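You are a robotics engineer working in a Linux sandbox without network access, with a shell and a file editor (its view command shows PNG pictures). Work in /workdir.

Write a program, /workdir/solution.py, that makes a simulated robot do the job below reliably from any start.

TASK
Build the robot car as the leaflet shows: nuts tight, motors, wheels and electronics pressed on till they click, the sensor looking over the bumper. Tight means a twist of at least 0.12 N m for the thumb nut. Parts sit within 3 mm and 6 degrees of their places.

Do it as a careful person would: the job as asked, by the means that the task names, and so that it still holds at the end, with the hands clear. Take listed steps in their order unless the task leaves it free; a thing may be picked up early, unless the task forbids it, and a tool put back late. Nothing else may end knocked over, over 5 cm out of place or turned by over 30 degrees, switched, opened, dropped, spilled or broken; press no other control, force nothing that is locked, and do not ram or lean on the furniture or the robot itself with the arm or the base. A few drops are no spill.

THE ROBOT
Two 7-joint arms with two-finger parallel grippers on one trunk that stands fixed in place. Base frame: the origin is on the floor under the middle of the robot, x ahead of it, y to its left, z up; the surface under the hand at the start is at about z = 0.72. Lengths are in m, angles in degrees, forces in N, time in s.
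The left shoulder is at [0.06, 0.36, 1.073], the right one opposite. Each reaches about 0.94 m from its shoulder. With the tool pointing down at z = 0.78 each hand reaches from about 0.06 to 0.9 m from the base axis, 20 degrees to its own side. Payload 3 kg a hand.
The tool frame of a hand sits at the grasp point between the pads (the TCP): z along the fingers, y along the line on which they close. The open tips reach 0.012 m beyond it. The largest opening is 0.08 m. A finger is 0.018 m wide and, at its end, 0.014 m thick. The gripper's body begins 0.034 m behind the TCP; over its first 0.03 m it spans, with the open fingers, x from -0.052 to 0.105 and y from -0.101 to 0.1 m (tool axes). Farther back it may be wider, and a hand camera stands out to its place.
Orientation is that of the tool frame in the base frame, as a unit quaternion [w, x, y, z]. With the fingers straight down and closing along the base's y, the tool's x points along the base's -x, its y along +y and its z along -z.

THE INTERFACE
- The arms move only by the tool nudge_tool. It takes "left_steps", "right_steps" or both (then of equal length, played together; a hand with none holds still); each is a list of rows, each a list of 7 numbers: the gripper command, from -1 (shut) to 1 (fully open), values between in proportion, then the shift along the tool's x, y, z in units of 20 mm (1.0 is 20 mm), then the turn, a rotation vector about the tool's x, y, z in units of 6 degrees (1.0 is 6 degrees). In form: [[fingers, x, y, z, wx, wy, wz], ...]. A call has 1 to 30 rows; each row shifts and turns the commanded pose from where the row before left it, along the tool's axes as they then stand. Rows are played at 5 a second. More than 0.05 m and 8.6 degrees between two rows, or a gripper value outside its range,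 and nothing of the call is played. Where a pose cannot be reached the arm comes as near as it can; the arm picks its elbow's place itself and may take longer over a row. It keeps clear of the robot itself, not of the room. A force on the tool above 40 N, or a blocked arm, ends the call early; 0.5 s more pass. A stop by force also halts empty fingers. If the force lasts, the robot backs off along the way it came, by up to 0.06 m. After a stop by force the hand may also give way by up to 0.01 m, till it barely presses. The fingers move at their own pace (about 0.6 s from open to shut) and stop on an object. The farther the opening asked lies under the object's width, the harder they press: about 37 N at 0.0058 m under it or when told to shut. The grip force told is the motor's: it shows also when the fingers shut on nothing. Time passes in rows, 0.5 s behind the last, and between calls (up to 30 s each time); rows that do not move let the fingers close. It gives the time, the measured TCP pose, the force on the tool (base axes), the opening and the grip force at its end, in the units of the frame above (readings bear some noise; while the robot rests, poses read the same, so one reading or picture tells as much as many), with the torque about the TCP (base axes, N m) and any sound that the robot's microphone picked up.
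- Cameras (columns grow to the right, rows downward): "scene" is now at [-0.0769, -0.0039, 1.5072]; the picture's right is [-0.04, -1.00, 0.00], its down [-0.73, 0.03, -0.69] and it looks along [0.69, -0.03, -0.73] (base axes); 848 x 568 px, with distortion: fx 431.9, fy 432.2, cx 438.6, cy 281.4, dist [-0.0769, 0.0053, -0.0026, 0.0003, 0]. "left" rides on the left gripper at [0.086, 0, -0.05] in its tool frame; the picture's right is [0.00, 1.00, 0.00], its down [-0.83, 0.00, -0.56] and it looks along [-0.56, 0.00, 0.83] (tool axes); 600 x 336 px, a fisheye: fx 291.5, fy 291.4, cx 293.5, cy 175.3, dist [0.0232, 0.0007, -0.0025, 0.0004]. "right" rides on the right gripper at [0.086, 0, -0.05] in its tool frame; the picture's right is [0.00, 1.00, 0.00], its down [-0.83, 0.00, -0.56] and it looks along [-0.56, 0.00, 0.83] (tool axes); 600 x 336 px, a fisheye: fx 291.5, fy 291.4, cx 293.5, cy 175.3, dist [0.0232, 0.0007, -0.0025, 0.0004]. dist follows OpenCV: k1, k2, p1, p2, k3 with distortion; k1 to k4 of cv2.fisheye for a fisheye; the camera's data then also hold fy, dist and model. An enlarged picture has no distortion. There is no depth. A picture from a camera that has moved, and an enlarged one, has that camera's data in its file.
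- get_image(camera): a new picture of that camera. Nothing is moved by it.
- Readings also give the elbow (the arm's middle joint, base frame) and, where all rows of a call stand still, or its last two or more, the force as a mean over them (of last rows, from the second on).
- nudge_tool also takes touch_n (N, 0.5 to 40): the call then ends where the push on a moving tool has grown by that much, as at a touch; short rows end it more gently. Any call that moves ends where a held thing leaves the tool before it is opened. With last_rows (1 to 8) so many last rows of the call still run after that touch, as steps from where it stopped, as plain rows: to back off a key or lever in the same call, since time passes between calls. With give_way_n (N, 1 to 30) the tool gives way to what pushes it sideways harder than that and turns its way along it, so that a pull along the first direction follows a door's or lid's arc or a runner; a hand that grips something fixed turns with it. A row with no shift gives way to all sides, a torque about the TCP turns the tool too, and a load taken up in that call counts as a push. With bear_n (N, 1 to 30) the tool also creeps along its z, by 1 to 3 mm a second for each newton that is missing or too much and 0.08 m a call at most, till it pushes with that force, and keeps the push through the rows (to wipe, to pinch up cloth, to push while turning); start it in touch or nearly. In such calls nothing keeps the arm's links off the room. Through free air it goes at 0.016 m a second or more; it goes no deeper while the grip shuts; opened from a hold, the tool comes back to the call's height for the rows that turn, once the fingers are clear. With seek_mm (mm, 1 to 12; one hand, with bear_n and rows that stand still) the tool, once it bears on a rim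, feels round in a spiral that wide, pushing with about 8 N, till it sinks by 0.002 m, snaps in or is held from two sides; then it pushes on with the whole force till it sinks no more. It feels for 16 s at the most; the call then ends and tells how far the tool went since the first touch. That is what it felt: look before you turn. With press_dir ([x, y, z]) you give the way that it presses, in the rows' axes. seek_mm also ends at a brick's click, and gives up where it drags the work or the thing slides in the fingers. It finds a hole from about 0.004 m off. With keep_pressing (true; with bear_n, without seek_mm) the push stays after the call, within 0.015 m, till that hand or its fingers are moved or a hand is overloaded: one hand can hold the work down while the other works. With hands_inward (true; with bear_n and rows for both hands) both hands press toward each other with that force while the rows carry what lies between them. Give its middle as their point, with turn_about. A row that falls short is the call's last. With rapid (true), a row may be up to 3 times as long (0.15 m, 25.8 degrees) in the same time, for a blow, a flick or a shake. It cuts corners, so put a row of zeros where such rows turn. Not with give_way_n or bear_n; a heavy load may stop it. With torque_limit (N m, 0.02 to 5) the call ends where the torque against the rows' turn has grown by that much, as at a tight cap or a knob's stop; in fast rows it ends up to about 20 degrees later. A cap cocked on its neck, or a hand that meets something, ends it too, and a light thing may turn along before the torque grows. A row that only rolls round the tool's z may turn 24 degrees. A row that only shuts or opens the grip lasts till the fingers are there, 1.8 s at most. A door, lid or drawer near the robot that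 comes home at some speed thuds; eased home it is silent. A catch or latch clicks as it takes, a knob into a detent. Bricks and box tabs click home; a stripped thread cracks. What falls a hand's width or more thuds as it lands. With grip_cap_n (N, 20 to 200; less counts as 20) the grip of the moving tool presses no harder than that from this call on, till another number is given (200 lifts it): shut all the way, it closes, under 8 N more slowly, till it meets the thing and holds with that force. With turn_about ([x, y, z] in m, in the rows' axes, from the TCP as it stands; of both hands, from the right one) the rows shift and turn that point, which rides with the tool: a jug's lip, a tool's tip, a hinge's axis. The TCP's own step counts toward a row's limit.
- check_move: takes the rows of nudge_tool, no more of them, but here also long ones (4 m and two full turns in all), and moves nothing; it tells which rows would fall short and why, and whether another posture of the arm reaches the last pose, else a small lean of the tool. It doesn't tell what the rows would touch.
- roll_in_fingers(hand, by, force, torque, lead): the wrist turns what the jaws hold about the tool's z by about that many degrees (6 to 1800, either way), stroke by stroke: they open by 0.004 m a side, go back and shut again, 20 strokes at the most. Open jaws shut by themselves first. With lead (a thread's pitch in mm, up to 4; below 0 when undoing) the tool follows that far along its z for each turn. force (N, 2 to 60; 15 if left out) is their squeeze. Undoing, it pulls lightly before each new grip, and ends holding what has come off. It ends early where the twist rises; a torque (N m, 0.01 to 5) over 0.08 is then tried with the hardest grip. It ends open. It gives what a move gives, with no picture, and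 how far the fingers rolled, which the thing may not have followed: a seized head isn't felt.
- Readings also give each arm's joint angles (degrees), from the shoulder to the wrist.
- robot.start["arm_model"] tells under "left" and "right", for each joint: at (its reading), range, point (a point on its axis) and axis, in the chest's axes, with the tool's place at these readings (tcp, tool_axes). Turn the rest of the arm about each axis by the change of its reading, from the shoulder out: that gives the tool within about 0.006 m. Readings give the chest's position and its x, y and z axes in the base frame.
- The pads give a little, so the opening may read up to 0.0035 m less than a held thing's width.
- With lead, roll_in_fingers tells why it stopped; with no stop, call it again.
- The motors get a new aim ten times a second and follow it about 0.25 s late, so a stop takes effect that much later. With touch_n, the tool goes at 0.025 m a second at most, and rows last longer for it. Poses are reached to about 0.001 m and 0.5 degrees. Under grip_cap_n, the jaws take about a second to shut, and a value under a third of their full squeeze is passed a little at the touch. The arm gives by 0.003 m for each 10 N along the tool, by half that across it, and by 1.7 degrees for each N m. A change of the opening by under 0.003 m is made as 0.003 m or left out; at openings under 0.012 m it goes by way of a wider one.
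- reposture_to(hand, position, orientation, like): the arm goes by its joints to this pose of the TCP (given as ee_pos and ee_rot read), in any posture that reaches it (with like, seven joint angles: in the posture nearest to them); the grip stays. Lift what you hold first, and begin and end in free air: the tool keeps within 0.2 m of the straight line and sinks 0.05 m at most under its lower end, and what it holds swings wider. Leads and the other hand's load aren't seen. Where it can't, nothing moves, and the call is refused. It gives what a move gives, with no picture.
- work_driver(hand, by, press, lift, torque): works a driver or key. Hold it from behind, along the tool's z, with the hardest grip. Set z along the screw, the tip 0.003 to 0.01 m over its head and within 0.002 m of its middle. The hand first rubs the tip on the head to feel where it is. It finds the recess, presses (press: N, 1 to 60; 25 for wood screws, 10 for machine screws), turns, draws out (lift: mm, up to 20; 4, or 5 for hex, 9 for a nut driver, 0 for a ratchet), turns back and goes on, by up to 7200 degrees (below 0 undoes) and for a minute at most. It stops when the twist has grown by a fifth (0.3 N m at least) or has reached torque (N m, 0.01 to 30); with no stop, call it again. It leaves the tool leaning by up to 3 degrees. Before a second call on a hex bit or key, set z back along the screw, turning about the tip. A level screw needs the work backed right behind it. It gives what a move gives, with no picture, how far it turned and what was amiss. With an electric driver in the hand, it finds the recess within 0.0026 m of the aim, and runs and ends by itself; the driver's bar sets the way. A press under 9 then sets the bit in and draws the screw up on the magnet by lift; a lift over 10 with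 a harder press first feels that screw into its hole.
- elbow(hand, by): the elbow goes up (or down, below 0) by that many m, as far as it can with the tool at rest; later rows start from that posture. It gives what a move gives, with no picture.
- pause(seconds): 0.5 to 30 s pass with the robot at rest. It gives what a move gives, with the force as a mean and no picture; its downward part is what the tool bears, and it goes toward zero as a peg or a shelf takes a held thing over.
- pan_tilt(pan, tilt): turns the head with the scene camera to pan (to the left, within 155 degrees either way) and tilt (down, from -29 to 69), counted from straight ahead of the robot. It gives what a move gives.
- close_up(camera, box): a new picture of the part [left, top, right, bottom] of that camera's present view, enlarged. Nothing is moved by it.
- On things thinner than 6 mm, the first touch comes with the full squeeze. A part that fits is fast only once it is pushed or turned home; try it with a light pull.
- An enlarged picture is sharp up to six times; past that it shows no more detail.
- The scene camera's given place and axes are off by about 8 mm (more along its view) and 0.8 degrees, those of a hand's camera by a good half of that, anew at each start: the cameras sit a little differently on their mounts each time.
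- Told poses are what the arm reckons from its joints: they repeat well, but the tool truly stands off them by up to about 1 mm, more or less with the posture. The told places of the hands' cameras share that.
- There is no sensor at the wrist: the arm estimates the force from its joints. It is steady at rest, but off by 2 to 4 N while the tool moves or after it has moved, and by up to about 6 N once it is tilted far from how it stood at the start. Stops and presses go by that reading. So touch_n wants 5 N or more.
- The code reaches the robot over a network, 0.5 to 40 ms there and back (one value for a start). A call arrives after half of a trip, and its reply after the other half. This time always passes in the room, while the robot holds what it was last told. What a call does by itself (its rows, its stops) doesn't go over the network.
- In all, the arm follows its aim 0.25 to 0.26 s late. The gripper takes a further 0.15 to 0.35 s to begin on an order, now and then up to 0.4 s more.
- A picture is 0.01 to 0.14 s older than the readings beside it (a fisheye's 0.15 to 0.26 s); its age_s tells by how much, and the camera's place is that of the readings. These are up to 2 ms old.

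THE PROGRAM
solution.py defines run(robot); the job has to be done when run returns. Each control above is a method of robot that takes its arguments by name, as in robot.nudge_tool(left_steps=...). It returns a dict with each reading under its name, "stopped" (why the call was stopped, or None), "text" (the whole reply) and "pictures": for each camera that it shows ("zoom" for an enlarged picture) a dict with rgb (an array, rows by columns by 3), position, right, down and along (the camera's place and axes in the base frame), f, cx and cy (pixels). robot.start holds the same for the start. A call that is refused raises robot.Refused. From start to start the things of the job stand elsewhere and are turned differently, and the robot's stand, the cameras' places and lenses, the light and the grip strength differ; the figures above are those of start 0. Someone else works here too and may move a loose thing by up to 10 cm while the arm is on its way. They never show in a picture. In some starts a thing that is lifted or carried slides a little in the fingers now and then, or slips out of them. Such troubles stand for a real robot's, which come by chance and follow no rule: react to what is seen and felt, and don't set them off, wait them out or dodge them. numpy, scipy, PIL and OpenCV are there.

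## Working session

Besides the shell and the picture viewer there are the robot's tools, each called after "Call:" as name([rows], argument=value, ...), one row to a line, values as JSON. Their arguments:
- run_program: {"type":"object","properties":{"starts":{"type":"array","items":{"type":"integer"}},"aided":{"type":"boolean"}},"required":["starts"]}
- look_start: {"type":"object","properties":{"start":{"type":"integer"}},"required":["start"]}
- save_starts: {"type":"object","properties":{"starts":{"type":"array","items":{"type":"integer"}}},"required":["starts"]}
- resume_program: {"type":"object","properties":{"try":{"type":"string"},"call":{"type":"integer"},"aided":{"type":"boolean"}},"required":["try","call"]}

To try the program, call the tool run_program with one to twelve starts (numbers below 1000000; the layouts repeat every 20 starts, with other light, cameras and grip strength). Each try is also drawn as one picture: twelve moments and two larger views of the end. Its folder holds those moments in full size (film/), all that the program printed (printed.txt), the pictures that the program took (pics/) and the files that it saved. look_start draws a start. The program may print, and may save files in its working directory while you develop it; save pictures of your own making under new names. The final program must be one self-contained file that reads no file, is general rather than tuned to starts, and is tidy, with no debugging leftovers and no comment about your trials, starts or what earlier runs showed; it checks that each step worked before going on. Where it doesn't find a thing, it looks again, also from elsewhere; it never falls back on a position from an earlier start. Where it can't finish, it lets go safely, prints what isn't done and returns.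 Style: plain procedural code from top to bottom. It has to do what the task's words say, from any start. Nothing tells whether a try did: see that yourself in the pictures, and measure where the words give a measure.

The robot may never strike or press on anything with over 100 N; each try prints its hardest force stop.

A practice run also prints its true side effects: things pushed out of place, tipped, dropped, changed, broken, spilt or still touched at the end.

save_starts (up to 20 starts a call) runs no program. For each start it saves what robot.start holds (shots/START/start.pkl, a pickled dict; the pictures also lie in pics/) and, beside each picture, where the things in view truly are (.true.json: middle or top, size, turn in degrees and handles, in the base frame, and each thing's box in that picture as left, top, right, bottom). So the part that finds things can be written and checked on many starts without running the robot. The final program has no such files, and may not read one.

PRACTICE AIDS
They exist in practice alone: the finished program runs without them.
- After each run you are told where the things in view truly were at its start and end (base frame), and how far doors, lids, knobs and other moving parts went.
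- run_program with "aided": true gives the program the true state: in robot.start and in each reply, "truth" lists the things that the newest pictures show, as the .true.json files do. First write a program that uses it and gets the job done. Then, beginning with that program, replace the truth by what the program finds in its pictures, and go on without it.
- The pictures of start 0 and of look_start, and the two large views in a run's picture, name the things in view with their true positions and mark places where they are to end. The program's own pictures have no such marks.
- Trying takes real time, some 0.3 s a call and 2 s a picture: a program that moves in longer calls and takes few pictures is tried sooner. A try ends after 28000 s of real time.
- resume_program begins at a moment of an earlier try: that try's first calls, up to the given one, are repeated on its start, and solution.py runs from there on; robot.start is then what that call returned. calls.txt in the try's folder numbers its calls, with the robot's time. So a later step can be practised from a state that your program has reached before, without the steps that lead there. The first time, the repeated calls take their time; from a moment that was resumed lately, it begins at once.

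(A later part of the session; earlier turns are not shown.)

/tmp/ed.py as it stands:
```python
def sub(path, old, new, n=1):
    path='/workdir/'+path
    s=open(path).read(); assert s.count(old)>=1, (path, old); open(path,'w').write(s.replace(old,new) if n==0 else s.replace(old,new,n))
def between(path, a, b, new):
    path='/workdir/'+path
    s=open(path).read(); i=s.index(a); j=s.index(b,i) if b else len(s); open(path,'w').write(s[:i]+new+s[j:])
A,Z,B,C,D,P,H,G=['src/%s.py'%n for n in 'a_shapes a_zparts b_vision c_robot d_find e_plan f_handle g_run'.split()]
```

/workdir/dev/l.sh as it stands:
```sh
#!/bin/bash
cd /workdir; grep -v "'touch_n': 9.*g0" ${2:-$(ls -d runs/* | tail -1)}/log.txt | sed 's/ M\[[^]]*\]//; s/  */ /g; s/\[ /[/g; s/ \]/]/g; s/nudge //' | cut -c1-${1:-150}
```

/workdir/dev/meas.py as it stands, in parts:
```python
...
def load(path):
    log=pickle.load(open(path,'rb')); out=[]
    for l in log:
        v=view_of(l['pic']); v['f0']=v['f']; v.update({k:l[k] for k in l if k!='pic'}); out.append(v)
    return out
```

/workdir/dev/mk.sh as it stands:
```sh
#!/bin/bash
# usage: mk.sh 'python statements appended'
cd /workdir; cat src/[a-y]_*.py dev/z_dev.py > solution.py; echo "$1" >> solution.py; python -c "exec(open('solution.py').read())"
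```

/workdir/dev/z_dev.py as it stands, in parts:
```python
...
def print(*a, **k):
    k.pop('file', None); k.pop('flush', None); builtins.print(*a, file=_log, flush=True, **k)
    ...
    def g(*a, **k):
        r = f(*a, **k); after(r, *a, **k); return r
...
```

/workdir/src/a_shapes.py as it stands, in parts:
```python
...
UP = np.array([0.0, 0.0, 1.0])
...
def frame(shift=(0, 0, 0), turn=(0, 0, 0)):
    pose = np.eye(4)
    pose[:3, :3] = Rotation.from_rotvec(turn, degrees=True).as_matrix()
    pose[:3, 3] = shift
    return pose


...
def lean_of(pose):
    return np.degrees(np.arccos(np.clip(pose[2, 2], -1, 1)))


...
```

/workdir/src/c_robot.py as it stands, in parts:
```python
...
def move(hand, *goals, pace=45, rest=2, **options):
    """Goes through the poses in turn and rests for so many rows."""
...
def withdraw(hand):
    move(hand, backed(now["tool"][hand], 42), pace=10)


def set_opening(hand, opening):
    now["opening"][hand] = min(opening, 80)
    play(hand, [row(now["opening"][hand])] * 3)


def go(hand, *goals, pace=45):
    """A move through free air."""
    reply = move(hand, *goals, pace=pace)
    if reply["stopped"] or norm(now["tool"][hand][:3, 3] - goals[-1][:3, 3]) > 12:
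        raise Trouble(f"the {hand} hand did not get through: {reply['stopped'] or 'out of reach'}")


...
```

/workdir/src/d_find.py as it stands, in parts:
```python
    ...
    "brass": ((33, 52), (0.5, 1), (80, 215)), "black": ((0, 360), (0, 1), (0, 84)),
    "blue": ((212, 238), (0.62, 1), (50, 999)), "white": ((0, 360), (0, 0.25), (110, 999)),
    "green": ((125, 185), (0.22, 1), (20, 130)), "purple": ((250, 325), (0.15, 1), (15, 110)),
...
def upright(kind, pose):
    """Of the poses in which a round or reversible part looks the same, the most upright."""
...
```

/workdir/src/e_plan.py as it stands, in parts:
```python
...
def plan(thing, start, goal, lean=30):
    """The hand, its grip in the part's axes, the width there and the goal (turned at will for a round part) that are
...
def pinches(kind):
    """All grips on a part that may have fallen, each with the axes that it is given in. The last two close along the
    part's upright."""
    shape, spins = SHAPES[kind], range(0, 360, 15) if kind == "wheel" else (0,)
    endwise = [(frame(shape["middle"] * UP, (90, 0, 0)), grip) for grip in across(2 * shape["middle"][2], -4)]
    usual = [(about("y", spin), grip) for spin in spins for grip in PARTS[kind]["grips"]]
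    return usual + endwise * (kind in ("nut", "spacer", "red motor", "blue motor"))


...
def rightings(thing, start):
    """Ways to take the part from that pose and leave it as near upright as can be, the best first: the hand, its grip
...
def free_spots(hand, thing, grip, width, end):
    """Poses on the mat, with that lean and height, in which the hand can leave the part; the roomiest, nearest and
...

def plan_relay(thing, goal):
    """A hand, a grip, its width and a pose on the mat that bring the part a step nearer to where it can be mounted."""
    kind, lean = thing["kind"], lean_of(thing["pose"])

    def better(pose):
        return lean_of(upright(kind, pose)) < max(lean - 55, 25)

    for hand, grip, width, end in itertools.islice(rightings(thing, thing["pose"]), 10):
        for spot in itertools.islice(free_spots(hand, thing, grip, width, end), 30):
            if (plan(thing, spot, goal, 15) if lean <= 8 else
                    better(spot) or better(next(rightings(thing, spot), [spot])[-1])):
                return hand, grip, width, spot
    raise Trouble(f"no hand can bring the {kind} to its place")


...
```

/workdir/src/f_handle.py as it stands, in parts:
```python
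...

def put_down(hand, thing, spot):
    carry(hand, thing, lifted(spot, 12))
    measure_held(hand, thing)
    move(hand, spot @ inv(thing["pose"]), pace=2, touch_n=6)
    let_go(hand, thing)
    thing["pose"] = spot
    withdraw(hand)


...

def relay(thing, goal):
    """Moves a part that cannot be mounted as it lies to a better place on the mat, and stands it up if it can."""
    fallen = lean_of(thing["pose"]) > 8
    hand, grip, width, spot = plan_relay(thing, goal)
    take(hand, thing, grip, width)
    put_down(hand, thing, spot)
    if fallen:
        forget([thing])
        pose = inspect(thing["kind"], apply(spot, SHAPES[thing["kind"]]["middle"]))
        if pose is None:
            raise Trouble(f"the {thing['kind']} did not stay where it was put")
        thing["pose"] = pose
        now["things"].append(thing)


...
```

```bash
cd /workdir; cp -r src /tmp/src_v4; python - <<'E'
exec(open('/tmp/ed.py').read())
sub(P,'''endwise * (kind in ("nut", "spacer", "red motor", "blue motor"))''','''endwise * (kind in ("nut", "spacer", "bumper", "red motor", "blue motor"))''')
sub(P,'''def plan_relay(thing, goal):''','''def needs_rolling(kind, pose):
    """The bumper is too long to be taken by its ends, so no grip can turn it off its side."""
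    return kind == "bumper" and lean_of(upright(kind, pose)) > 45


def plan_relay(thing, goal):''')
sub(P,'''        for spot in itertools.islice(free_spots(hand, thing, grip, width, end), 30):
            if (plan(thing, spot, goal, 15) if lean <= 8 else
                    better(spot) or better(next(rightings(thing, spot), [spot])[-1])):
''','''        rolling = needs_rolling(kind, end)
        for spot in itertools.islice(free_spots(hand, thing, grip, 64 if rolling else width, end), 30):
            if rolling or (plan(thing, spot, goal, 15) if lean <= 8 else
                           better(spot) or better(next(rightings(thing, spot), [spot])[-1])):
''')
sub(H,'''def relay(thing, goal):''','''def roll_over(hand, tool):
    """Tips the bar between the fingers, at that pose of the tool, onto its next face: one pad pushes it on and up."""
    set_opening(hand, 26)
    start, *arc = [frame(tool[:3, 1] * ahead + UP * up) @ tool for ahead, up in ((2, 5), (5, 6), (12, 12), (24, 14))]
    go(hand, start, pace=10)
    move(hand, *arc, pace=1.5)
    withdraw(hand)


def relay(thing, goal):''')
sub(H,'''    put_down(hand, thing, spot)
    if fallen:''','''    put_down(hand, thing, spot)
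    if needs_rolling(thing["kind"], spot):
        roll_over(hand, spot @ grip)
    if fallen:''')
sub(D,'"white": ((0, 360), (0, 0.25), (110, 999))','"white": ((0, 360), (0, 0.3), (110, 999))')
E
grep -n "state\|SLIP\|lying\|relay\|bumper" runs/030_start76/log.txt | cut -c1-170 | tail -30; sed -n 236,256p runs/030_start76/calls.txt | cut -c1-100; cat dev/tl.py
```

```text
23:  parts wheel [  67 -266 -179]; wheel [ 69 268  -1]; battery [-21 256   0]; board [ -42 -168    0]; shield [-141 -168    0]; bumper [-165  226    0]; blue motor [  68 
24:  lying red motor at [ 47.  96. -17.] up [0. 0. 1.] lean 0 [0.76, 0.77, 0.76] [('red banded motor', [1.0, -6.0, -0.0], 0)] 26s
37:== state 1 at call 115 t=356.5
50:== state 2 at call 144 t=407.0
63:== state 3 at call 173 t=461.0
69:  FORCED SLIP
74:  parts wheel [ 14 -72 180]; battery [-21 256   0]; board [ -42 -168    0]; shield [-141 -168    0]; bumper [-165  226    0]; servo [-93 286   1]; sensor [-132 -282  -
78:  lying wheel at [ 14. -72.   5.] up [0. 0. 1.] lean 0 [0.73, 0.73, 0.76] [('car wheel', [0.0, 0.0, -0.0], 90)] 21s
106:== state 4 at call 226 t=590.0
112:  measure bumper [-0.48  0.3   0.3  -0.17 -0.08  0.02] [0.87, 0.76]
116:  held bumper [-0.52  0.16  0.09  0.07 -0.55 -0.01] [0.62] w12.1 
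117:  took bumper right facing 90 tilt 0 at [ 0.  0. 14.] stretch 554
118:  FORCED SLIP
120:bumper: the bumper slipped out of the fingers
123:  parts battery [-21 256   0]; board [ -42 -168    0]; shield [-141 -168    0]; bumper [-128  104    9]; servo [-93 286   0]; sensor [-119 -258 -109]; spacer [-111  1
127:  lying bumper at [-128.  104.  -21.] up [-1.   -0.    0.01] lean 90 [0.86, 0.85, 0.76] [('bumper bar', [-0.0, -0.0, -1.0], 90)] 10s
128:bumper: no hand can bring the bumper to its place
130:  parts battery [-21 256   0]; board [ -42 -168    0]; shield [-141 -168    0]; bumper [-128  104    9]; servo [-93 286   0]; sensor [  92  -81 -173]; spacer [-20 176
134:  lying bumper at [-128.  104.  -21.] up [-1.   -0.    0.02] lean 89 [0.88, 0.82, 0.73] [('bumper bar', [-0.0, -0.0, -1.0], 90)] 9s
135:bumper: no hand can bring the bumper to its place
137:  parts battery [-21 256   0]; board [ -42 -168    0]; shield [-141 -168    0]; bumper [-128  104    9]; servo [-93 286   1]; sensor [  92  -81 -173]; spacer [-20 176
141:  lying bumper at [-128.  104.  -21.] up [-1.  0.  0.] lean 90 [0.84, 0.84, 0.74] [('bumper bar', [-0.0, -0.0, -1.0], 90)] 12s
142:bumper: no hand can bring the bumper to its place
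144:  parts battery [-21 256   0]; board [ -42 -168    0]; shield [-141 -168    0]; bumper [-128  104    9]; servo [-93 286   1]; sensor [-132 -282  -90]; spacer [-111  1
148:  lying bumper at [-128.  104.  -21.] up [-1.    0.    0.02] lean 89 [0.88, 0.84, 0.77] [('bumper bar', [-0.0, -0.0, -1.0], 90)] 13s
149:bumper: no hand can bring the bumper to its place
151:  parts battery [-21 256   0]; board [ -42 -168    0]; shield [-141 -168    0]; bumper [-128  104    9]; servo [-93 286   1]; sensor [-132 -282  -90]; spacer [-20 176
155:  lying bumper at [-128.  104.  -21.] up [-1.  0.  0.] lean 90 [0.85, 0.86, 0.77] [('bumper bar', [-0.0, -0.0, -1.0], 90)] 10s
156:bumper: no hand can bring the bumper to its place
163:<run_path>.Defeat: the bumper could not be mounted
236 608.2 s nudge_tool
237 609.8 s nudge_tool
238 609.8 s close_up
239 615.5 s nudge_tool
240 617.4 s nudge_tool
241 621.1 s nudge_tool
242 621.1 s close_up
243 622.1 s close_up
244 622.2 s close_up
245 644.6 s nudge_tool
246 644.6 s close_up
247 648.6 s nudge_tool
248 648.6 s close_up
249 652.5 s nudge_tool
250 652.5 s close_up
251 668.5 s nudge_tool
252 668.5 s close_up
253 669.5 s close_up
254 669.5 s close_up
255 687.0 s nudge_tool
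256 687.0 s close_up
"""Offline test of the head's finding under many lights."""
exec(open('/workdir/dev/lights.py').read().split("out={}")[0])
D=pickle.load(open('/tmp/lights.pkl','rb')); rng=np.random.default_rng(int(sys.argv[2]))
def relight(l,P):
    if P is None: return l
    x=cv2.GaussianBlur(l['rgb'].astype(np.float32),(0,0),P[2])*P[0]*P[1]; x=x+rng.normal(0,P[3],x.shape); return dict(l,rgb=np.clip(x,0,255).astype(np.uint8))
_fs=find_standing; _shows=shows
for n in [k for k in D if re.match(sys.argv[1],k)]:
    d=D[n]; t0=time.time(); P=None
    if int(sys.argv[2]):
        g=np.median(d['views'][0]['rgb'][...,1]); P=(rng.uniform(.7,1.35)*140/g,rng.uniform(.88,1.12,3),rng.uniform(.3,1.5),rng.uniform(0,4))
    now.update(things=[dict(kind='chassis',pose=d['car'],on=None,fast=True)],holders=[],mat=d['car']@frame((-24.5,0,-28))); s=''
    if 'matview' in d:
        snap=lambda *a: mk(relight(d['matview'],P),d['mount']); m=find_mat(d['car']); s=f"mat {v6(inv(d['car'])@m)[[0,1,5]].round(1)}"
    views=[mk(relight(l,P),d['mount']) for l in d['views']]; overview=lambda: views; K=kit(d['car'][:3,3]); log=[]
    def good(kind,pose):
        e=min(((norm((pose-p)[:3,3]),abs((turn_of(inv(p)@pose)[2]+PARTS[k]['period']/2)%PARTS[k]['period']-PARTS[k]['period']/2)) for k,p in K if k==kind)); return e[0]<5 and e[1]<7
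    def shows(v,k,p):
        r=_shows(v,k,p); log.append((k,r,good(k,p))); return r
    find_parts()
    bad=[t['kind'] for t in loose() if not good(t['kind'],t['pose'])]; miss=[k for k in list(PARTS)[1:] if missing(k)]
    tr={}
    for k,r,g in log:
        if g: tr[k]=max(tr.get(k,0),r)
    lo=min(tr,key=tr.get); fa=max([(r,k) for k,r,g in log if not g]+[(0,'')]); k0=len(log); still=[t['kind'] for t in loose() if not still_there(views,t)]
    print(n,s,'BAD' if bad else '',bad,'MISS' if miss else '',miss,f'low {lo} {tr[lo]:.2f} false {fa[1]} {fa[0]:.2f} gone {still} {time.time()-t0:.0f}s',flush=True)
```

```bash
cd /workdir; dev/mk.sh 'RESUME="/workdir/runs/030_start76/state_4.pkl"; FIRST=4; KEEP=False; VERBOSE=0
SLIPS={5:0.6, 6:0.5, 8:0.9, 10:0.5, 11:0.7, 13:0.9, 15:0.6, 16:0.5, 17:0.6, 18:0.7}
_restore=restore
def restore(robot,path):
    _restore(robot,path); forget(loose("bumper")); DEV["calls"]=250; now["mat"]=now["things"][0]["pose"]@frame((-24.5,0,-28))
'
```

```text
(no output)
```

Call:
resume_program(try="030_start76", call=250, aided=true)

```text
start 76: the program ran to its end; ended at 1555 s after 356 calls; force stops 1, the hardest at 40 N; side effects: none; picture: runs/035_start76/film.png
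truly, at the start (base frame, m): battery pack middle [0.672, 0.095, 0.749], turned -90.0 degrees; bumper bar middle [0.527, 0.065, 0.747], turned -90.0 degrees; upper deck middle [0.595, -0.428, 0.749], turned -90.0 degrees; deck spacer middle [0.672, 0.015, 0.753], turned -90.0 degrees; deck spacer middle [0.642, -0.03, 0.753], turned -90.0 degrees; deck spacer middle [0.612, 0.015, 0.753], turned -90.0 degrees; deck spacer middle [0.582, -0.03, 0.753], turned -90.0 degrees; red banded motor middle [0.762, 0.025, 0.751], turned -90.0 degrees; car wheel middle [0.761, 0.108, 0.773], turned 180.0 degrees; blue banded motor middle [0.762, -0.345, 0.751], turned -90.0 degrees; car wheel middle [0.761, -0.428, 0.773], turned 0.0 degrees; thumb nut middle [0.535, -0.082, 0.745], turned -90.0 degrees; thumb nut middle [0.535, -0.134, 0.745], turned -90.0 degrees; thumb nut middle [0.535, -0.186, 0.745], turned -90.0 degrees; thumb nut middle [0.535, -0.238, 0.745], turned -90.0 degrees; control board middle [0.652, -0.33, 0.752], turned -90.0 degrees
truly, at the end (base frame, m): battery pack middle [0.65, -0.159, 0.777], turned 90.0 degrees; bumper bar middle [0.593, -0.159, 0.775], turned -91.0 degrees; upper deck middle [0.647, -0.319, 0.766], turned -91.0 degrees; deck spacer middle [0.759, -0.179, 0.781], turned -106.0 degrees; deck spacer middle [0.76, -0.142, 0.781], turned -73.0 degrees; deck spacer middle [0.616, -0.178, 0.781], turned -151.0 degrees; deck spacer middle [0.616, -0.14, 0.781], turned 79.0 degrees; red banded motor middle [0.73, -0.122, 0.779], turned -90.0 degrees; car wheel middle [0.71, -0.096, 0.779], turned 179.0 degrees; blue banded motor middle [0.729, -0.198, 0.779], turned -90.0 degrees; car wheel middle [0.709, -0.225, 0.779], turned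 180.0 degrees; thumb nut middle [0.535, -0.082, 0.745], turned -90.0 degrees; thumb nut middle [0.535, -0.134, 0.745], turned -90.0 degrees; thumb nut middle [0.535, -0.186, 0.745], turned -90.0 degrees; thumb nut middle [0.535, -0.238, 0.745], turned -90.0 degrees; control board middle [0.652, -0.33, 0.752], turned -90.0 degrees
EXCEPTION at step 10 the deck could not be mounted
```

```bash
cd /workdir; dev/l.sh 175 | grep -v "^ *measure [a-z ]* \[\|^ *held" | cut -c1-175 | head -120
```

```text
== state 4 at call 250 t=0
 #251 {} [-280.06 -331.41 264.9] F[-0.5 -0.5 1.9] w70.6 g0.0 stops so far: 1, the hardest at 40 N
 parts battery [-11 255 0]; board [-28 -169 0]; shield [-127 -170 0]; servo [-83 284 1]; spacer [-99 129 0]; spacer [-70 175 1]; spacer [-10 175 1]; spacer [-39 130 1]; nut [-
 #255 {} [-125.68 106.32 115.7] F[-1.1 0.4 -1.2] w79.6 g0.1 stops so far: 1, the hardest at 40 N
 #257 {} [-118.11 92.06 117.6] F[-1.9 -1.7 0.1] w79.6 g0.2 stops so far: 1, the hardest at 40 N
 #259 {} [-106.55 101.22 116.1] F[-0.8 -1. -1.1] w79.6 g0.0 stops so far: 1, the hardest at 40 N
 lying bumper at [-116. 102. -21.] up [-1. 0. 0.01] lean 89 [0.87, 0.84, 0.77] [('bumper bar', [-0.0, -0.0, -1.0], 90)] 8s
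 relay bumper right lean 89>90 tool 1>0 w 13.8 to [-145. 160. -21.]
 #261 {} [-125.09 146.42 111.3] F[0. -1. 0.6] w24.1 g0.1 stops so far: 1, the hardest at 40 N
 #263 {} [-116.45 99.97 30.8] F[-0.1 -1.3 0.2] w24.1 g0.0 stops so far: 1, the hardest at 40 N
 #266 {} [-116.56 102.17 -13.3] F[-1.3 -1.4 1.] w13.3 g31.5 stops so far: 1, the hardest at 40 N
 took bumper right facing 151 tilt 90 at [-8. 0. 7.] stretch 511
 #268 {} [-136.57 160.96 -1.1] F[-0.5 -2.3 0.5] w13.3 g32.5 stops so far: 1, the hardest at 40 N
 #270 {'touch_n': 6} [-137.17 160.96 -13.2] F[0.1 -1.2 1.1] w13.3 g31.7 stops so far: 1, the hardest at 40 N
 #271 {} [-137.27 160.96 -14.2] F[-0.1 -1.5 0.7] w19.2 g0.1 stops so far: 1, the hardest at 40 N
 #272 {} [-137.57 161.26 27.8] F[-0.5 -0.6 -0.2] w19.2 g0.0 stops so far: 1, the hardest at 40 N
 #273 {} [-137.57 161.26 27.8] F[-0.4 -0.5 -0.2] w26.2 g0.1 stops so far: 1, the hardest at 40 N
 #274 {} [-139.36 159.55 -8.4] F[-1. -0.6 0.3] w26.2 g0.0 stops so far: 1, the hardest at 40 N
 #275 {} [-161.17 160.13 0.7] F[-0.6 -0.4 0.6] w26.2 g0.0 stops so far: 1, the hardest at 40 N
 #276 {} [-161.67 160.33 42.9] F[-2.4 -0.8 0.5] w26.2 g0.0 stops so far: 1, the hardest at 40 N
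 #277 {} [-281.36 -331.11 264.6] F[0.3 0.2 1.2] w26.2 g0.2 stops so far: 1, the hardest at 40 N
 #278 repos {'position': [0.4, -0.49, 1.0331], 'orientation': [0, 0, 1, 0], 'like': [-144.9, 48.5, 127.9, 151.4, -39.2, 69.3, 11.4]} [-279.76 -331.9 265.1] F[-1.7 -0.9 -0.2] w
 #279 {} [-126.67 160.21 116.6] F[-0.6 -1.4 0.5] w80.1 g0.0 stops so far: 1, the hardest at 40 N
 #281 {} [-138.92 169.65 117.] F[1.8 -1.4 1.7] w80.1 g0.0 stops so far: 1, the hardest at 40 N
 #283 {} [-147.05 156.91 117.1] F[1.2 -0.1 1.4] w80.1 g0.0 stops so far: 1, the hardest at 40 N
 lying bumper at [-155. 161. -21.] up [0. 0. 1.] lean 0 [0.59, 0.8, 0.76] [('bumper bar', [0.0, -1.0, -0.0], 0)] 8s
 #285 {} [-284.76 649.08 263.4] F[0.5 0.7 1.] w80.1 g0.0 stops so far: 1, the hardest at 40 N
 #286 repos {'position': [0.4, 0.49, 1.0331], 'orientation': [0, 0, 1, 0], 'like': [24.9, -42.1, -43.4, 152.9, -31.0, 64.2, 4.7]} [-284.56 648.68 264.9] F[1.1 -0.8 0.3] w80.1 
 #287 {} [-88.16 45.32 115.] F[-1. 0.2 -0.2] w26.2 g0.1 stops so far: 1, the hardest at 40 N
 #289 {} [-88.11 -0.28 56.8] F[-1.4 -1.8 -0.5] w26.2 g0.1 stops so far: 1, the hardest at 40 N
 #291 {} [-155.51 206.36 110.1] F[-1.5 -1.3 -0.5] w23.1 g0.1 stops so far: 1, the hardest at 40 N
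 #293 {} [-154.37 160.97 28.8] F[-1.5 -0.7 0.4] w23.1 g0.1 stops so far: 1, the hardest at 40 N
 #296 {} [-154.67 160.57 -14.3] F[-1. -2. 1.1] w12.2 g31.9 stops so far: 1, the hardest at 40 N
 took bumper right facing 90 tilt 0 at [0. 0. 14.] stretch 514
 #298 {} [0.5 0.01 22.82 0.25 -0.18 0.07] F[-0.6 -0.4 0.5] w12.2 g31.8 stops so far: 1, the hardest at 40 N
 #300 {} [0.16 0.04 12.41 0.27 -0.01 -0.05] F[-0.3 -1.5 1.4] w12.2 g31.6 stops so far: 1, the hardest at 40 N
 #301 {} [0.12 -0.18 12.21 -0.22 0.16 -0.21] F[-0.5 -1.6 1.4] w12.2 g31.6 stops so far: 1, the hardest at 40 N
 #302 {'touch_n': 8} [0.36 -0. 0.11 0.11 -0.01 -0.05] F[-1.6 -1.7 5.2] w12.2 g32.0 stops so far: 1, the hardest at 40 N
 #303 {'bear_n': 5} [0.34 0.08 0.21 0.02 0.08 -0.05] F[-1.5 -1.7 5.] w12.2 g31.4 stops so far: 1, the hardest at 40 N
 #304 {} [-87.32 0.32 12.5] F[-1.2 -1.8 1.6] w18.2 g0.0 stops so far: 1, the hardest at 40 N
 #305 {} [-88.32 -0.08 54.2] F[-0.5 -1.5 1.6] w18.2 g0.0 stops so far: 1, the hardest at 40 N
 #306 {} [-87.95 44.92 114.7] F[-1.7 -1.2 1.2] w18.2 g0.0 stops so far: 1, the hardest at 40 N
 #308 {} [-87.42 0.02 57.] F[-0. -0.3 -0.5] w18.2 g0.0 stops so far: 1, the hardest at 40 N
== state 5 at call 309 t=793.5
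 #310 {} [-32.46 46.21 118.6] F[-1.1 -0.8 0.2] w18.2 g0.1 stops so far: 1, the hardest at 40 N
 #312 {} [-32.02 0.51 60.9] F[-1.5 -0.6 2.5] w18.2 g0.1 stops so far: 1, the hardest at 40 N
 #314 {} [-11.3 299.53 109.9] F[-1.7 -0.3 1.] w47.3 g0.1 stops so far: 1, the hardest at 40 N
 #316 {} [-11.46 254.43 33.1] F[-0.5 -0.8 -0.4] w47.3 g0.0 stops so far: 1, the hardest at 40 N
 #319 {} [-10.27 255.43 -8.5] F[-0.3 -1.2 1.3] w47.3 g0.1 stops so far: 1, the hardest at 40 N
 #320 {} [-10.46 254.33 -8.5] F[0. -1.1 1.1] w47.3 g0.0 stops so far: 1, the hardest at 40 N
 #321 {} [-10.46 254.33 -8.5] F[0.5 -1.1 1.1] w36.2 g31.9 stops so far: 1, the hardest at 40 N
 took battery right facing 90 tilt 0 at [0. 0. 19.] stretch 684
 FORCED SLIP
 #323 {} [42.77 97.66 50.74 0.15 -0.32 -0.38] F[-2.4 -1.6 0.8] w0.0 g24.2 stops so far: 1, the hardest at 40 N
battery: the battery slipped out of the fingers
 #324 {} [-278.25 -332.9 264.8] F[-2.3 -1.3 0.] w0.0 g24.4 stops so far: 1, the hardest at 40 N
 parts board [-28 -169 0]; shield [-127 -170 0]; servo [-83 284 1]; spacer [-99 129 0]; spacer [-70 175 1]; spacer [-10 175 1]; spacer [-39 130 1]; nut [-145 25 1]; nut [-146 
 #328 {} [14.98 133.46 115.4] F[-0.4 -1.8 0.4] w79.6 g0.1 stops so far: 1, the hardest at 40 N
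 #330 {} [20.96 118.4 114.5] F[0.6 -1.2 0.1] w79.6 g0.1 stops so far: 1, the hardest at 40 N
 #332 {} [33.21 127.06 115.] F[-0.6 -0.6 -0.7] w79.6 g0.0 stops so far: 1, the hardest at 40 N
 lying battery at [23. 128. -18.] up [0. 0. 1.] lean 0 [0.78, 0.74, 0.77] [('battery pack', [-0.0, -0.0, -1.0], 0)] 11s
 #334 {} [-32.65 62.21 111.1] F[-0.4 0.3 -0.2] w79.6 g0.0 stops so far: 1, the hardest at 40 N
 #336 {} [-31.22 0.42 61.9] F[-0.5 -0.2 0.9] w79.6 g0.1 stops so far: 1, the hardest at 40 N
 #338 {} [22.88 190.11 111.7] F[-1.6 -0.5 0.8] w47.4 g0.0 stops so far: 1, the hardest at 40 N
 #340 {} [23. 128.81 33.4] F[-0.2 -2.1 1.1] w47.4 g0.1 stops so far: 1, the hardest at 40 N
 #343 {} [23.6 129.21 -8.4] F[-1.9 -0.2 2.1] w47.4 g0.0 stops so far: 1, the hardest at 40 N
 #344 {} [23.61 127.91 -7.4] F[-2. -0.7 2.] w47.4 g0.0 stops so far: 1, the hardest at 40 N
 #345 {} [22.4 128.8 -8.7] F[-1.8 -0.8 1.6] w47.4 g0.1 stops so far: 1, the hardest at 40 N
 #346 {} [23.5 128.61 -8.6] F[-1.7 -1.2 1.1] w47.4 g0.2 stops so far: 1, the hardest at 40 N
 #347 {} [23.5 128.71 -8.6] F[-1.8 -1.3 1.1] w36.2 g32.1 stops so far: 1, the hardest at 40 N
 #349 {} [23.5 128.71 -8.6] F[-1.9 -1.4 1.1] w42.2 g0.1 stops so far: 1, the hardest at 40 N
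battery: the fingers did not close well on the battery
 #350 {} [23.6 128.91 33.8] F[-1.2 -1.2 -0.3] w42.2 g0.1 stops so far: 1, the hardest at 40 N
 #351 {} [-279.56 -331.3 265.3] F[-1. -1.1 1.6] w42.2 g0.1 stops so far: 1, the hardest at 40 N
 #352 repos {'position': [0.4, -0.49, 1.0331], 'orientation': [0, 0, 1, 0], 'like': [-144.9, 48.5, 127.9, 151.4, -39.2, 69.3, 11.4]} [-279.46 -331.7 265.1] F[-2.1 -0.3 1.8] w4
 parts board [-28 -169 0]; shield [-127 -170 0]; servo [-83 284 1]; spacer [-99 129 0]; spacer [-70 175 1]; spacer [-10 175 1]; spacer [-39 130 1]; nut [-145 25 1]; nut [-146 
 #356 {} [13.07 134.75 113.9] F[-0.9 0.3 1.2] w80.1 g0.0 stops so far: 1, the hardest at 40 N
 #358 {} [20.46 118.09 114.3] F[-1.4 -1.8 -0.3] w80.1 g0.0 stops so far: 1, the hardest at 40 N
 #360 {} [33.41 126.76 114.6] F[-0.8 -0.7 0.9] w80.1 g0.1 stops so far: 1, the hardest at 40 N
 lying battery at [24. 128. -18.] up [0. 0. 1.] lean 0 [0.77, 0.75, 0.78] [('battery pack', [1.0, -0.0, -1.0], 0)] 13s
 #362 {} [-20.74 -33.43 111.6] F[0.9 1. 0.1] w80.1 g0.1 stops so far: 1, the hardest at 40 N
 #363 {} [-30.29 -61.58 110.9] F[-0.7 -1. 0.4] w80.1 g0.1 stops so far: 1, the hardest at 40 N
 #365 {} [-32.42 -0.09 62.8] F[-1.8 -0.7 -0.3] w80.1 g0.0 stops so far: 1, the hardest at 40 N
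 #367 {} [23.98 189.81 111.5] F[-1.1 -2.1 1.] w46.9 g0.1 stops so far: 1, the hardest at 40 N
 #369 {} [23.9 129.01 33.3] F[0.8 -1.5 0.5] w46.9 g0.0 stops so far: 1, the hardest at 40 N
 #372 {} [23.1 128.61 -7.4] F[0. -0.6 0.9] w36.2 g31.8 stops so far: 1, the hardest at 40 N
 took battery right facing -90 tilt 10 at [0. 0. 20.] stretch 661
 #374 {} [19.54 73.85 58.26 -1.84 -3.63 13.99] F[-0.9 -1. -0.3] w36.2 g32.1 stops so far: 1, the hardest at 40 N
 #375 {} [0.13 0.09 20.48 0.06 -0.02 0.29] F[0.2 -0.3 -0.5] w36.2 g32.0 stops so far: 1, the hardest at 40 N
 #377 {} [0.39 0.23 8.65 0.24 -0.07 0.14] F[-0.1 0. 0.5] w36.2 g31.8 stops so far: 1, the hardest at 40 N
 #378 {'touch_n': 8} [0.6 0.02 1.93 0.65 -0.31 0.21] F[-0.6 -1.3 -0.2] w36.2 g31.8 stops so far: 1, the hardest at 40 N | stopped in row 7: touch
 #379 {'bear_n': 5} [1.4 -0.98 -3.77 0.65 -0.31 0.21] F[-1.2 -3. 0.3] w36.2 g32.0 stops so far: 1, the hardest at 40 N
 #380 {} [-32.33 3.11 22.2] F[-1.6 -1.4 -0.2] w42.2 g0.0 stops so far: 1, the hardest at 40 N
 #381 {} [-31.63 3.42 64.8] F[-1.7 -0.4 0.7] w42.2 g0.1 stops so far: 1, the hardest at 40 N
 #382 {} [-31.49 -61.78 111.1] F[-0.4 -0.4 0.4] w42.2 g0.0 stops so far: 1, the hardest at 40 N
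 #384 {} [-31.82 1.01 62.4] F[-1.2 -0.8 0.9] w42.2 g0.1 stops so far: 1, the hardest at 40 N
== state 6 at call 385 t=973.0
 #386 {} [77.44 64.5 124.4] F[-0.6 -1. 1.1] w42.2 g0.0 stops so far: 1, the hardest at 40 N
 #388 {} [78.28 20.3 66.] F[-1.6 -0.2 -0.5] w42.2 g0.0 stops so far: 1, the hardest at 40 N
 #390 {} [-28.33 173.24 110.6] F[-1.7 0. 1.6] w22.3 g0.0 stops so far: 1, the hardest at 40 N
 #392 {} [-39.9 129.77 40.2] F[-1.4 0. 0.6] w22.3 g0.0 stops so far: 1, the hardest at 40 N
 #395 {} [-39.2 129.68 -3.3] F[-2.6 -1. 1.7] w11.6 g31.8 stops so far: 1, the hardest at 40 N
 took spacer right facing 75 tilt 0 at [0. 0. 24.] stretch 589
 FORCED SLIP
 #397 {} [-2.16 80.03 19.59 -0.23 0.18 -2.36] F[-0.9 -1.6 1.1] w0.0 g25.6 stops so far: 1, the hardest at 40 N
spacer: the spacer slipped out of the fingers
 #398 {} [75.65 100.89 84.9] F[-1.1 -0.1 0.4] w0.0 g24.8 stops so far: 1, the hardest at 40 N
 #399 {} [-278.26 -331.7 265.9] F[-0.9 -1.9 0.9] w0.0 g24.7 stops so far: 1, the hardest at 40 N
 #400 repos {'position': [0.4, -0.49, 1.0331], 'orientation': [0, 0, 1, 0], 'like': [-144.9, 48.5, 127.9, 151.4, -39.2, 69.3, 11.4]} [-279.56 -331.9 264.8] F[-1.3 -0.9 -0.7] w
 parts board [-28 -169 0]; shield [-127 -170 0]; servo [-83 284 1]; spacer [-99 129 0]; spacer [-70 175 1]; spacer [-10 175 1]; nut [-145 25 1]; nut [-146 77 1]; nut [-145 -27
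 #404 {} [56. 109.48 111.4] F[-0.9 -0.5 -1.] w79.6 g0.1 stops so far: 1, the hardest at 40 N
 #406 {} [60.29 92.6 110.7] F[-0.6 -0.8 -0.4] w79.6 g0.1 stops so far: 1, the hardest at 40 N
 #408 {} [73.95 100.68 109.7] F[-0.9 -1.3 0.7] w79.6 g0.0 stops so far: 1, the hardest at 40 N
 lying spacer at [64. 103. -15.] up [0. 0. 1.] lean 0 [0.77, 0.77, 0.76] [('deck spacer', [0.0, -0.0, -0.0], 0)] 4s
 #410 {} [78.54 65.8 124.] F[-0.9 -0.4 -0.3] w79.6 g0.1 stops so far: 1, the hardest at 40 N
 #412 {} [77.59 18.8 66.5] F[-1.1 -1.3 -0.9] w79.6 g0.1 stops so far: 1, the hardest at 40 N
 #414 {} [69. 148.15 110.1] F[-1.3 -0.6 2.1] w21.8 g0.0 stops so far: 1, the hardest at 40 N
 #416 {} [63.64 102.32 40.9] F[-1.4 -0.5 -0.3] w21.8 g0.0 stops so far: 1, the hardest at 40 N
 #419 {} [64.04 103.22 -3.3] F[0.5 -1.4 -0.2] w21.8 g0.1 stops so far: 1, the hardest at 40 N
 #420 {} [64.04 103.22 -3.2] F[0.2 -1.1 -0.] w21.8 g0.1 stops so far: 1, the hardest at 40 N
```

```bash
cd /workdir; sed -i 's/if not l.startswith((.t:., .left_./if not l.startswith(("stops so far", '"'t:', 'left_'"'/' dev/z_dev.py; grep -c '"stops so far"' dev/z_dev.py; cat > dev/l.sh <<'E'
#!/bin/bash
cd /workdir; grep -v "'touch_n': 9.*g0\|g[0-9.]* stops so far: [0-9]*, the hardest at [0-9]* N$" ${2:-$(ls -d runs/* | tail -1)}/log.txt | sed 's/ M\[[^]]*\]//; s/  */ /g; s/\[ /[/g; s/ \]/]/g; s/nudge //' | cut -c1-${1:-150}
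E
dev/l.sh 150 | grep -v "^ parts" | sed -n '14,200p'
```

```text
1
 measure bumper [0.56 -0.44 0.09 0.07 0.02 0.08] [0.89, 0.78]
== state 5 at call 309 t=793.5
 measure chassis [0.01 -0.11 0.03 0.05 -0.1 0.1] [0.73, 0.68]
 measure battery [0.02 0.01 0.16 0. 0.08 0.06] [0.75, 0.76]
 held battery [-0.1 0.1 0.2 0.25 0.15 0.07] [0.77] w36.2 
 took battery right facing 90 tilt 0 at [0. 0. 19.] stretch 684
 FORCED SLIP
battery: the battery slipped out of the fingers
 lying battery at [23. 128. -18.] up [0. 0. 1.] lean 0 [0.78, 0.74, 0.77] [('battery pack', [-0.0, -0.0, -1.0], 0)] 11s
 measure chassis [0.14 -0.26 0.63 -0.3 0.06 -0.06] [0.73, 0.69]
 measure battery [0.01 0.51 -0.56 0.43 -0.28 0.01] [0.78, 0.74]
 held battery [0. 0. 0. 0. -0. 0.] [0.0] w36.2 NOT SEEN
battery: the fingers did not close well on the battery
 lying battery at [24. 128. -18.] up [0. 0. 1.] lean 0 [0.77, 0.75, 0.78] [('battery pack', [1.0, -0.0, -1.0], 0)] 13s
 measure chassis [-0.08 -0.18 0.51 0.12 0.02 0.12] [0.74, 0.62]
 measure battery [-0.23 0.44 -0.2 0.42 0.08 0.] [0.76, 0.73]
 held battery [-2.16 7.5 9.23 -0.6 -6.16 0.27] [0.23] w36.2 
 took battery right facing -90 tilt 10 at [0. 0. 20.] stretch 661
 held battery [0.71 -6.16 -3.59 -0.17 12.3 -0.44] [0.5] w36.2 
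 #378 {'touch_n': 8} [0.6 0.02 1.93 0.65 -0.31 0.21] F[-0.6 -1.3 -0.2] w36.2 g31.8 stops so far: 1, the hardest at 40 N | stopped in row 7: touch
 measure battery [-0.13 0.7 -0.06 -0.24 0.03 -0.07] [0.89, 0.85]
== state 6 at call 385 t=973.0
 measure chassis [0.1 0.08 0.24 -0.04 -0.07 -0.12] [0.78, 0.71]
 measure spacer [-0.16 0.11 0.58 -0.23 -0.52 -0.] [0.77, 0.77]
 held spacer [0.38 0.35 -0.66 -0.25 0.6 0.01] [0.59] w11.6 
 took spacer right facing 75 tilt 0 at [0. 0. 24.] stretch 589
 FORCED SLIP
spacer: the spacer slipped out of the fingers
 lying spacer at [64. 103. -15.] up [0. 0. 1.] lean 0 [0.77, 0.77, 0.76] [('deck spacer', [0.0, -0.0, -0.0], 0)] 4s
 measure chassis [-0.04 0.07 0.17 -0.03 -0. 0.03] [0.78, 0.71]
 measure spacer [-0.4 0.19 0.53 -0.31 0.12 -0.] [0.82, 0.78]
 held spacer [-0.33 0.17 -0.37 0.09 0.07 0.] [0.61] w11.2 
 took spacer right facing 75 tilt 0 at [0. 0. 24.] stretch 670
 held spacer [0.03 0.03 -0.12 -0.09 -0.07 -0.] [0.61] w11.2 
 measure spacer [0.56 -0.52 0.35 -0.39 0.01 0.] [0.76, 0.6]
== state 7 at call 433 t=1072.1
 measure chassis [-0.05 0.11 0.14 -0.04 0.1 -0.21] [0.76, 0.56]
 measure spacer [-0.78 -0.19 0.74 0.14 0.65 -0.] [0.77, 0.78]
 held spacer [0.07 -0. -0.26 0.7 0.68 0.] [0.6] w11.6 
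 took spacer right facing 75 tilt 0 at [0. 0. 24.] stretch 640
 held spacer [-0.5 -0.09 0.23 -0. -0.36 -0.] [0.63] w11.6 
 measure spacer [-0.09 0.14 1.24 -0.19 0.02 0.] [0.74, 0.62]
== state 8 at call 456 t=1113.2
 measure chassis [0.2 0.21 0.26 0.01 0.12 0.23] [0.75, 0.7]
 measure spacer [-0.57 0.59 0.58 -0.38 0.06 0.] [0.82, 0.8]
 held spacer [0.29 -0.22 0.02 0.65 1.22 -0.] [0.65] w11.7 
 took spacer right facing 75 tilt 0 at [0. 0. 24.] stretch 540
 FORCED SLIP
spacer: the spacer slipped out of the fingers
 lying spacer at [-68. 29. 13.] up [0. 0. 1.] lean 0 [0.56, 0.83, 0.53] [('deck spacer', [0.0, 0.0, -1.0], 0)] 11s
 relay spacer right lean 0>0 tool 45>45 w 12.2 to [-145. 135. -28.]
 measure spacer [-0.65 0.05 -0.17 0.15 -0.02 0.] [0.7, 0.66]
 held spacer [-0.81 0.23 -0.32 -0.01 0.63 -0.02] [0.72] w11.6 
 took spacer right facing -0 tilt 45 at [0. 0. 27.] stretch 464
 held spacer [0.07 0.04 -0.38 0. -0.17 -0.] [0.65] w11.4 
 measure chassis [-0.07 -0.71 -0.13 -0.13 0.02 -0.6] [0.75, 0.7]
 measure spacer [0.39 -0.93 0.81 -0.24 0.15 -0.] [0.85, 0.81]
 held spacer [0.26 0.14 -0.29 0.12 0.47 0.01] [0.61] w11.4 
 took spacer right facing -15 tilt 0 at [0. 0. 24.] stretch 507
 held spacer [-0.42 0.02 0.18 -0.07 -0.4 -0.01] [0.48] w11.4 
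 measure spacer [0.34 0.49 0.43 -0.15 0.37 -0.] [0.72, 0.41]
== state 9 at call 518 t=1247.8
 measure chassis [0.23 0.19 -0.21 -0.02 0. 0.06] [0.75, 0.75]
 measure spacer [-0.66 0.36 0.72 -0.32 0.05 0.] [0.83, 0.78]
 held spacer [0.41 0.28 -0.34 -0.24 0.33 0.01] [0.62] w11.6 
 took spacer right facing 75 tilt 0 at [0. 0. 24.] stretch 588
 held spacer [-0.2 0.07 0.11 -0.07 -0.28 -0.] [0.41] w11.6 
 measure spacer [0.04 0.42 0.6 0.17 0.38 -0.] [0.72, 0.38]
== state 10 at call 540 t=1290.3
 measure chassis [-0.07 -0.23 -0.06 -0.04 0.15 -0.04] [0.61, 0.61]
 measure deck [-0.78 -0.41 0.5 -0.08 0.07 0.02] [0.68, 0.72]
 held deck [-0.07 0.14 -0.1 0.22 -0.13 0.25] [0.69] w55.4 
 took deck right facing -0 tilt 0 at [0. 0. 13.] stretch 466
 FORCED SLIP
deck: the deck slipped out of the fingers
 lying deck at [-34. -159. -2.] up [-0.04 0.09 0.99] lean 6 [0.6, 0.69, 0.71] [('upper deck', [0.0, -0.0, -1.0], 6)] 26s
deck: no hand can bring the deck to its place
 lying deck at [-34. -159. -1.] up [-0.04 0.09 1.] lean 6 [0.67, 0.67, 0.74] [('upper deck', [0.0, 0.0, -1.0], 6)] 27s
deck: no hand can bring the deck to its place
 lying deck at [-34. -159. -1.] up [-0.04 0.09 1.] lean 6 [0.66, 0.68, 0.69] [('upper deck', [0.0, -0.0, -1.0], 6)] 26s
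deck: no hand can bring the deck to its place
 lying deck at [-34. -159. -1.] up [-0.04 0.07 1.] lean 5 [0.7, 0.69, 0.74] [('upper deck', [0.0, 0.0, -1.0], 6)] 31s
deck: no hand can bring the deck to its place
 lying deck at [-34. -159. -1.] up [-0.04 0.09 1.] lean 6 [0.62, 0.68, 0.71] [('upper deck', [0.0, -0.0, -1.0], 6)] 35s
deck: no hand can bring the deck to its place
Traceback (most recent call last):
 File "solution.py", line 1752, in run
 checkpoint(k); DEV['step'] = k; do_step(*STEPS[k])
 ~~~~~~~^^^^^^^^^^^
 File "solution.py", line 1624, in do_step
 raise Defeat(f"the {kind} could not be mounted")
<run_path>.Defeat: the deck could not be mounted
```

```bash
cd /workdir; dev/l.sh 600 | grep "^ parts" | cut -c1-420 | sed -n '1,3p;6,7p'; ls runs/035_start76/ov | sed -n '1,200p' | tr '\n' ' ' | cut -c1-1800; cat dev/sheet.py
```

```text
 parts battery [-11 255 0]; board [-28 -169 0]; shield [-127 -170 0]; servo [-83 284 1]; spacer [-99 129 0]; spacer [-70 175 1]; spacer [-10 175 1]; spacer [-39 130 1]; nut [-145 25 1]; nut [-146 77 1]; nut [-145 -27 1]; nut [-145 -79 1]; deck [-84 -268 0]; bumper [-116 102 10]; sensor [-87 231 90]
 parts board [-28 -169 0]; shield [-127 -170 0]; servo [-83 284 1]; spacer [-99 129 0]; spacer [-70 175 1]; spacer [-10 175 1]; spacer [-39 130 1]; nut [-145 25 1]; nut [-146 77 1]; nut [-145 -27 1]; nut [-145 -79 1]; deck [-84 -268 0]; sensor [-87 231 90]; battery [23 128 0]
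 parts board [-28 -169 0]; shield [-127 -170 0]; servo [-83 284 1]; spacer [-99 129 0]; spacer [-70 175 1]; spacer [-10 175 1]; spacer [-39 130 1]; nut [-145 25 1]; nut [-146 77 1]; nut [-145 -27 1]; nut [-145 -79 1]; deck [-84 -268 0]; sensor [-87 231 90]; battery [23 128 0]
 parts shield [-127 -170 0]; servo [-83 284 1]; nut [-145 25 1]; nut [-146 77 1]; nut [-145 -27 1]; nut [-145 -79 1]; sensor [-87 231 90]; deck [-16 -165 1]; board [-28 -169 0]
 parts shield [-127 -170 0]; servo [-83 284 1]; nut [-145 25 1]; nut [-146 77 1]; nut [-145 -27 1]; nut [-145 -79 1]; sensor [-87 231 90]; deck [-16 -165 1]; board [-28 -169 0]
0252_s_4.jpg 0253_s_4.jpg 0254_s_4.jpg 0256_r_4.jpg 0258_r_4.jpg 0260_r_4.jpg 0262_r_4.jpg 0264_r_4.jpg 0267_r_4.jpg 0269_r_4.jpg 0280_l_4.jpg 0282_l_4.jpg 0284_l_4.jpg 0288_r_4.jpg 0290_r_4.jpg 0292_r_4.jpg 0294_r_4.jpg 0297_r_4.jpg 0299_r_4.jpg 0307_r_4.jpg 0309_r_4.jpg 0311_r_5.jpg 0313_r_5.jpg 0315_r_5.jpg 0317_r_5.jpg 0322_r_5.jpg 0325_s_5.jpg 0326_s_5.jpg 0327_s_5.jpg 0329_r_5.jpg 0331_r_5.jpg 0333_r_5.jpg 0335_r_5.jpg 0337_r_5.jpg 0339_r_5.jpg 0341_r_5.jpg 0348_r_5.jpg 0353_s_5.jpg 0354_s_5.jpg 0355_s_5.jpg 0357_r_5.jpg 0359_r_5.jpg 0361_r_5.jpg 0364_r_5.jpg 0366_r_5.jpg 0368_r_5.jpg 0370_r_5.jpg 0373_r_5.jpg 0376_r_5.jpg 0383_r_5.jpg 0385_r_5.jpg 0387_r_6.jpg 0389_r_6.jpg 0391_r_6.jpg 0393_r_6.jpg 0396_r_6.jpg 0401_s_6.jpg 0402_s_6.jpg 0403_s_6.jpg 0405_r_6.jpg 0407_r_6.jpg 0409_r_6.jpg 0411_r_6.jpg 0413_r_6.jpg 0415_r_6.jpg 0417_r_6.jpg 0422_r_6.jpg 0424_r_6.jpg 0431_r_6.jpg 0433_r_6.jpg 0435_r_7.jpg 0437_r_7.jpg 0439_r_7.jpg 0441_r_7.jpg 0444_r_7.jpg 0447_r_7.jpg 0454_r_7.jpg 0456_r_7.jpg 0458_r_8.jpg 0460_r_8.jpg 0462_r_8.jpg 0464_r_8.jpg 0467_r_8.jpg 0471_s_8.jpg 0472_s_8.jpg 0473_s_8.jpg 0475_r_8.jpg 0477_r_8.jpg 0479_r_8.jpg 0481_r_8.jpg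 0483_r_8.jpg 0487_r_8.jpg 0489_r_8.jpg 0494_r_8.jpg 0496_r_8.jpg 0498_r_8.jpg 0500_r_8.jpg 0503_r_8.jpg 0505_r_8.jpg 0516_r_8.jpg 0518_r_8.jpg 0520_r_9.jpg 0522_r_9.jpg 0524_r_9.jpg 0526_r_9.jpg 0529_r_9.jpg 0531_r_9.jpg 0538_r_9.jpg 0540_r_9.jpg 0542_r_10.jpg 0544_r_10.jpg 0546_r_10.jpg 0548_r_10.jpg 0551_r_10.jpg 0556_s_10.jpg 0557_s_10.jpg 0558_s_10.jpg 0560_r_10.jpg 0562_r_10.jpg 0564_r_10.jpg 0567_s_10.jpg 0568_s_10.jpg 0569_s_10.jpg 0571_r_10.jpg 0573_r_10.jpg 0575_r_10.jpg 0577_s_10.jpg 0578_s_10.jpg 0579_s_10.jpg 0581_r_10.jpg 0583_r_10.jpg 0585_r_10.jpg 0588_s_10.jpg 0589_s_10.jpg 0590_s_10.jpg 0592_r_10.jpg 0594_
import sys
from PIL import Image, ImageDraw
def sheet(files,out,cols=3,size=None):
    ims=[Image.open(f).convert('RGB') for f in files]
    if size: ims=[im.resize((size,int(im.height*size/im.width)),Image.LANCZOS) for im in ims]
    W=max(i.width for i in ims);H=max(i.height for i in ims)
    o=Image.new('RGB',(W*cols,H*((len(ims)+cols-1)//cols)))
    for i,im in enumerate(ims):
        o.paste(im,((i%cols)*W,(i//cols)*H))
        ImageDraw.Draw(o).text(((i%cols)*W+3,(i//cols)*H+3),'/'.join(files[i].split('/')[-3::2]) if files[i].count('/')>1 else files[i],fill=(255,255,0))
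    o.save(out)
if __name__=='__main__':
    sheet(sys.argv[4:],sys.argv[1],int(sys.argv[2]),int(sys.argv[3]) or None)
```

```bash
cd /workdir; D=runs/035_start76/ov; python dev/sheet.py /tmp/s.png 3 480 $D/0322_r_5.jpg $D/0348_r_5.jpg $D/0373_r_5.jpg $D/0557_s_10.jpg $D/0558_s_10.jpg $D/0562_r_10.jpg; python - <<'E'
import pickle, numpy as np
S=pickle.load(open('/workdir/runs/035_start76/state_6.pkl','rb'))['now']
for t in S['things']: print(t['kind'], t['on'] if not isinstance(t['on'],dict) else t['on']['kind'], t['fast'], t['pose'][:3,3].round())
E
```

```text
chassis None True [ 681. -160.  768.]
wheel red motor True [-20.  26.  11.]
blue motor chassis True [ 48. -38.   0.]
red motor chassis True [48. 38.  0.]
board None False [ 652. -329.  748.]
shield None False [ 553. -330.  740.]
servo None False [600. 125. 740.]
spacer None False [583. -30. 740.]
spacer None False [613.  15. 740.]
spacer None False [673.  15. 740.]
spacer None False [643. -30. 740.]
nut None False [ 536. -134.  740.]
nut None False [536. -82. 740.]
nut None False [ 536. -186.  740.]
nut None False [ 536. -238.  740.]
wheel blue motor True [-20. -26.  11.]
deck None False [ 596. -427.  740.]
sensor None False [595.  72. 740.]
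bumper chassis True [-88.   0.   0.]
battery chassis True [-32.   0.   0.]
```

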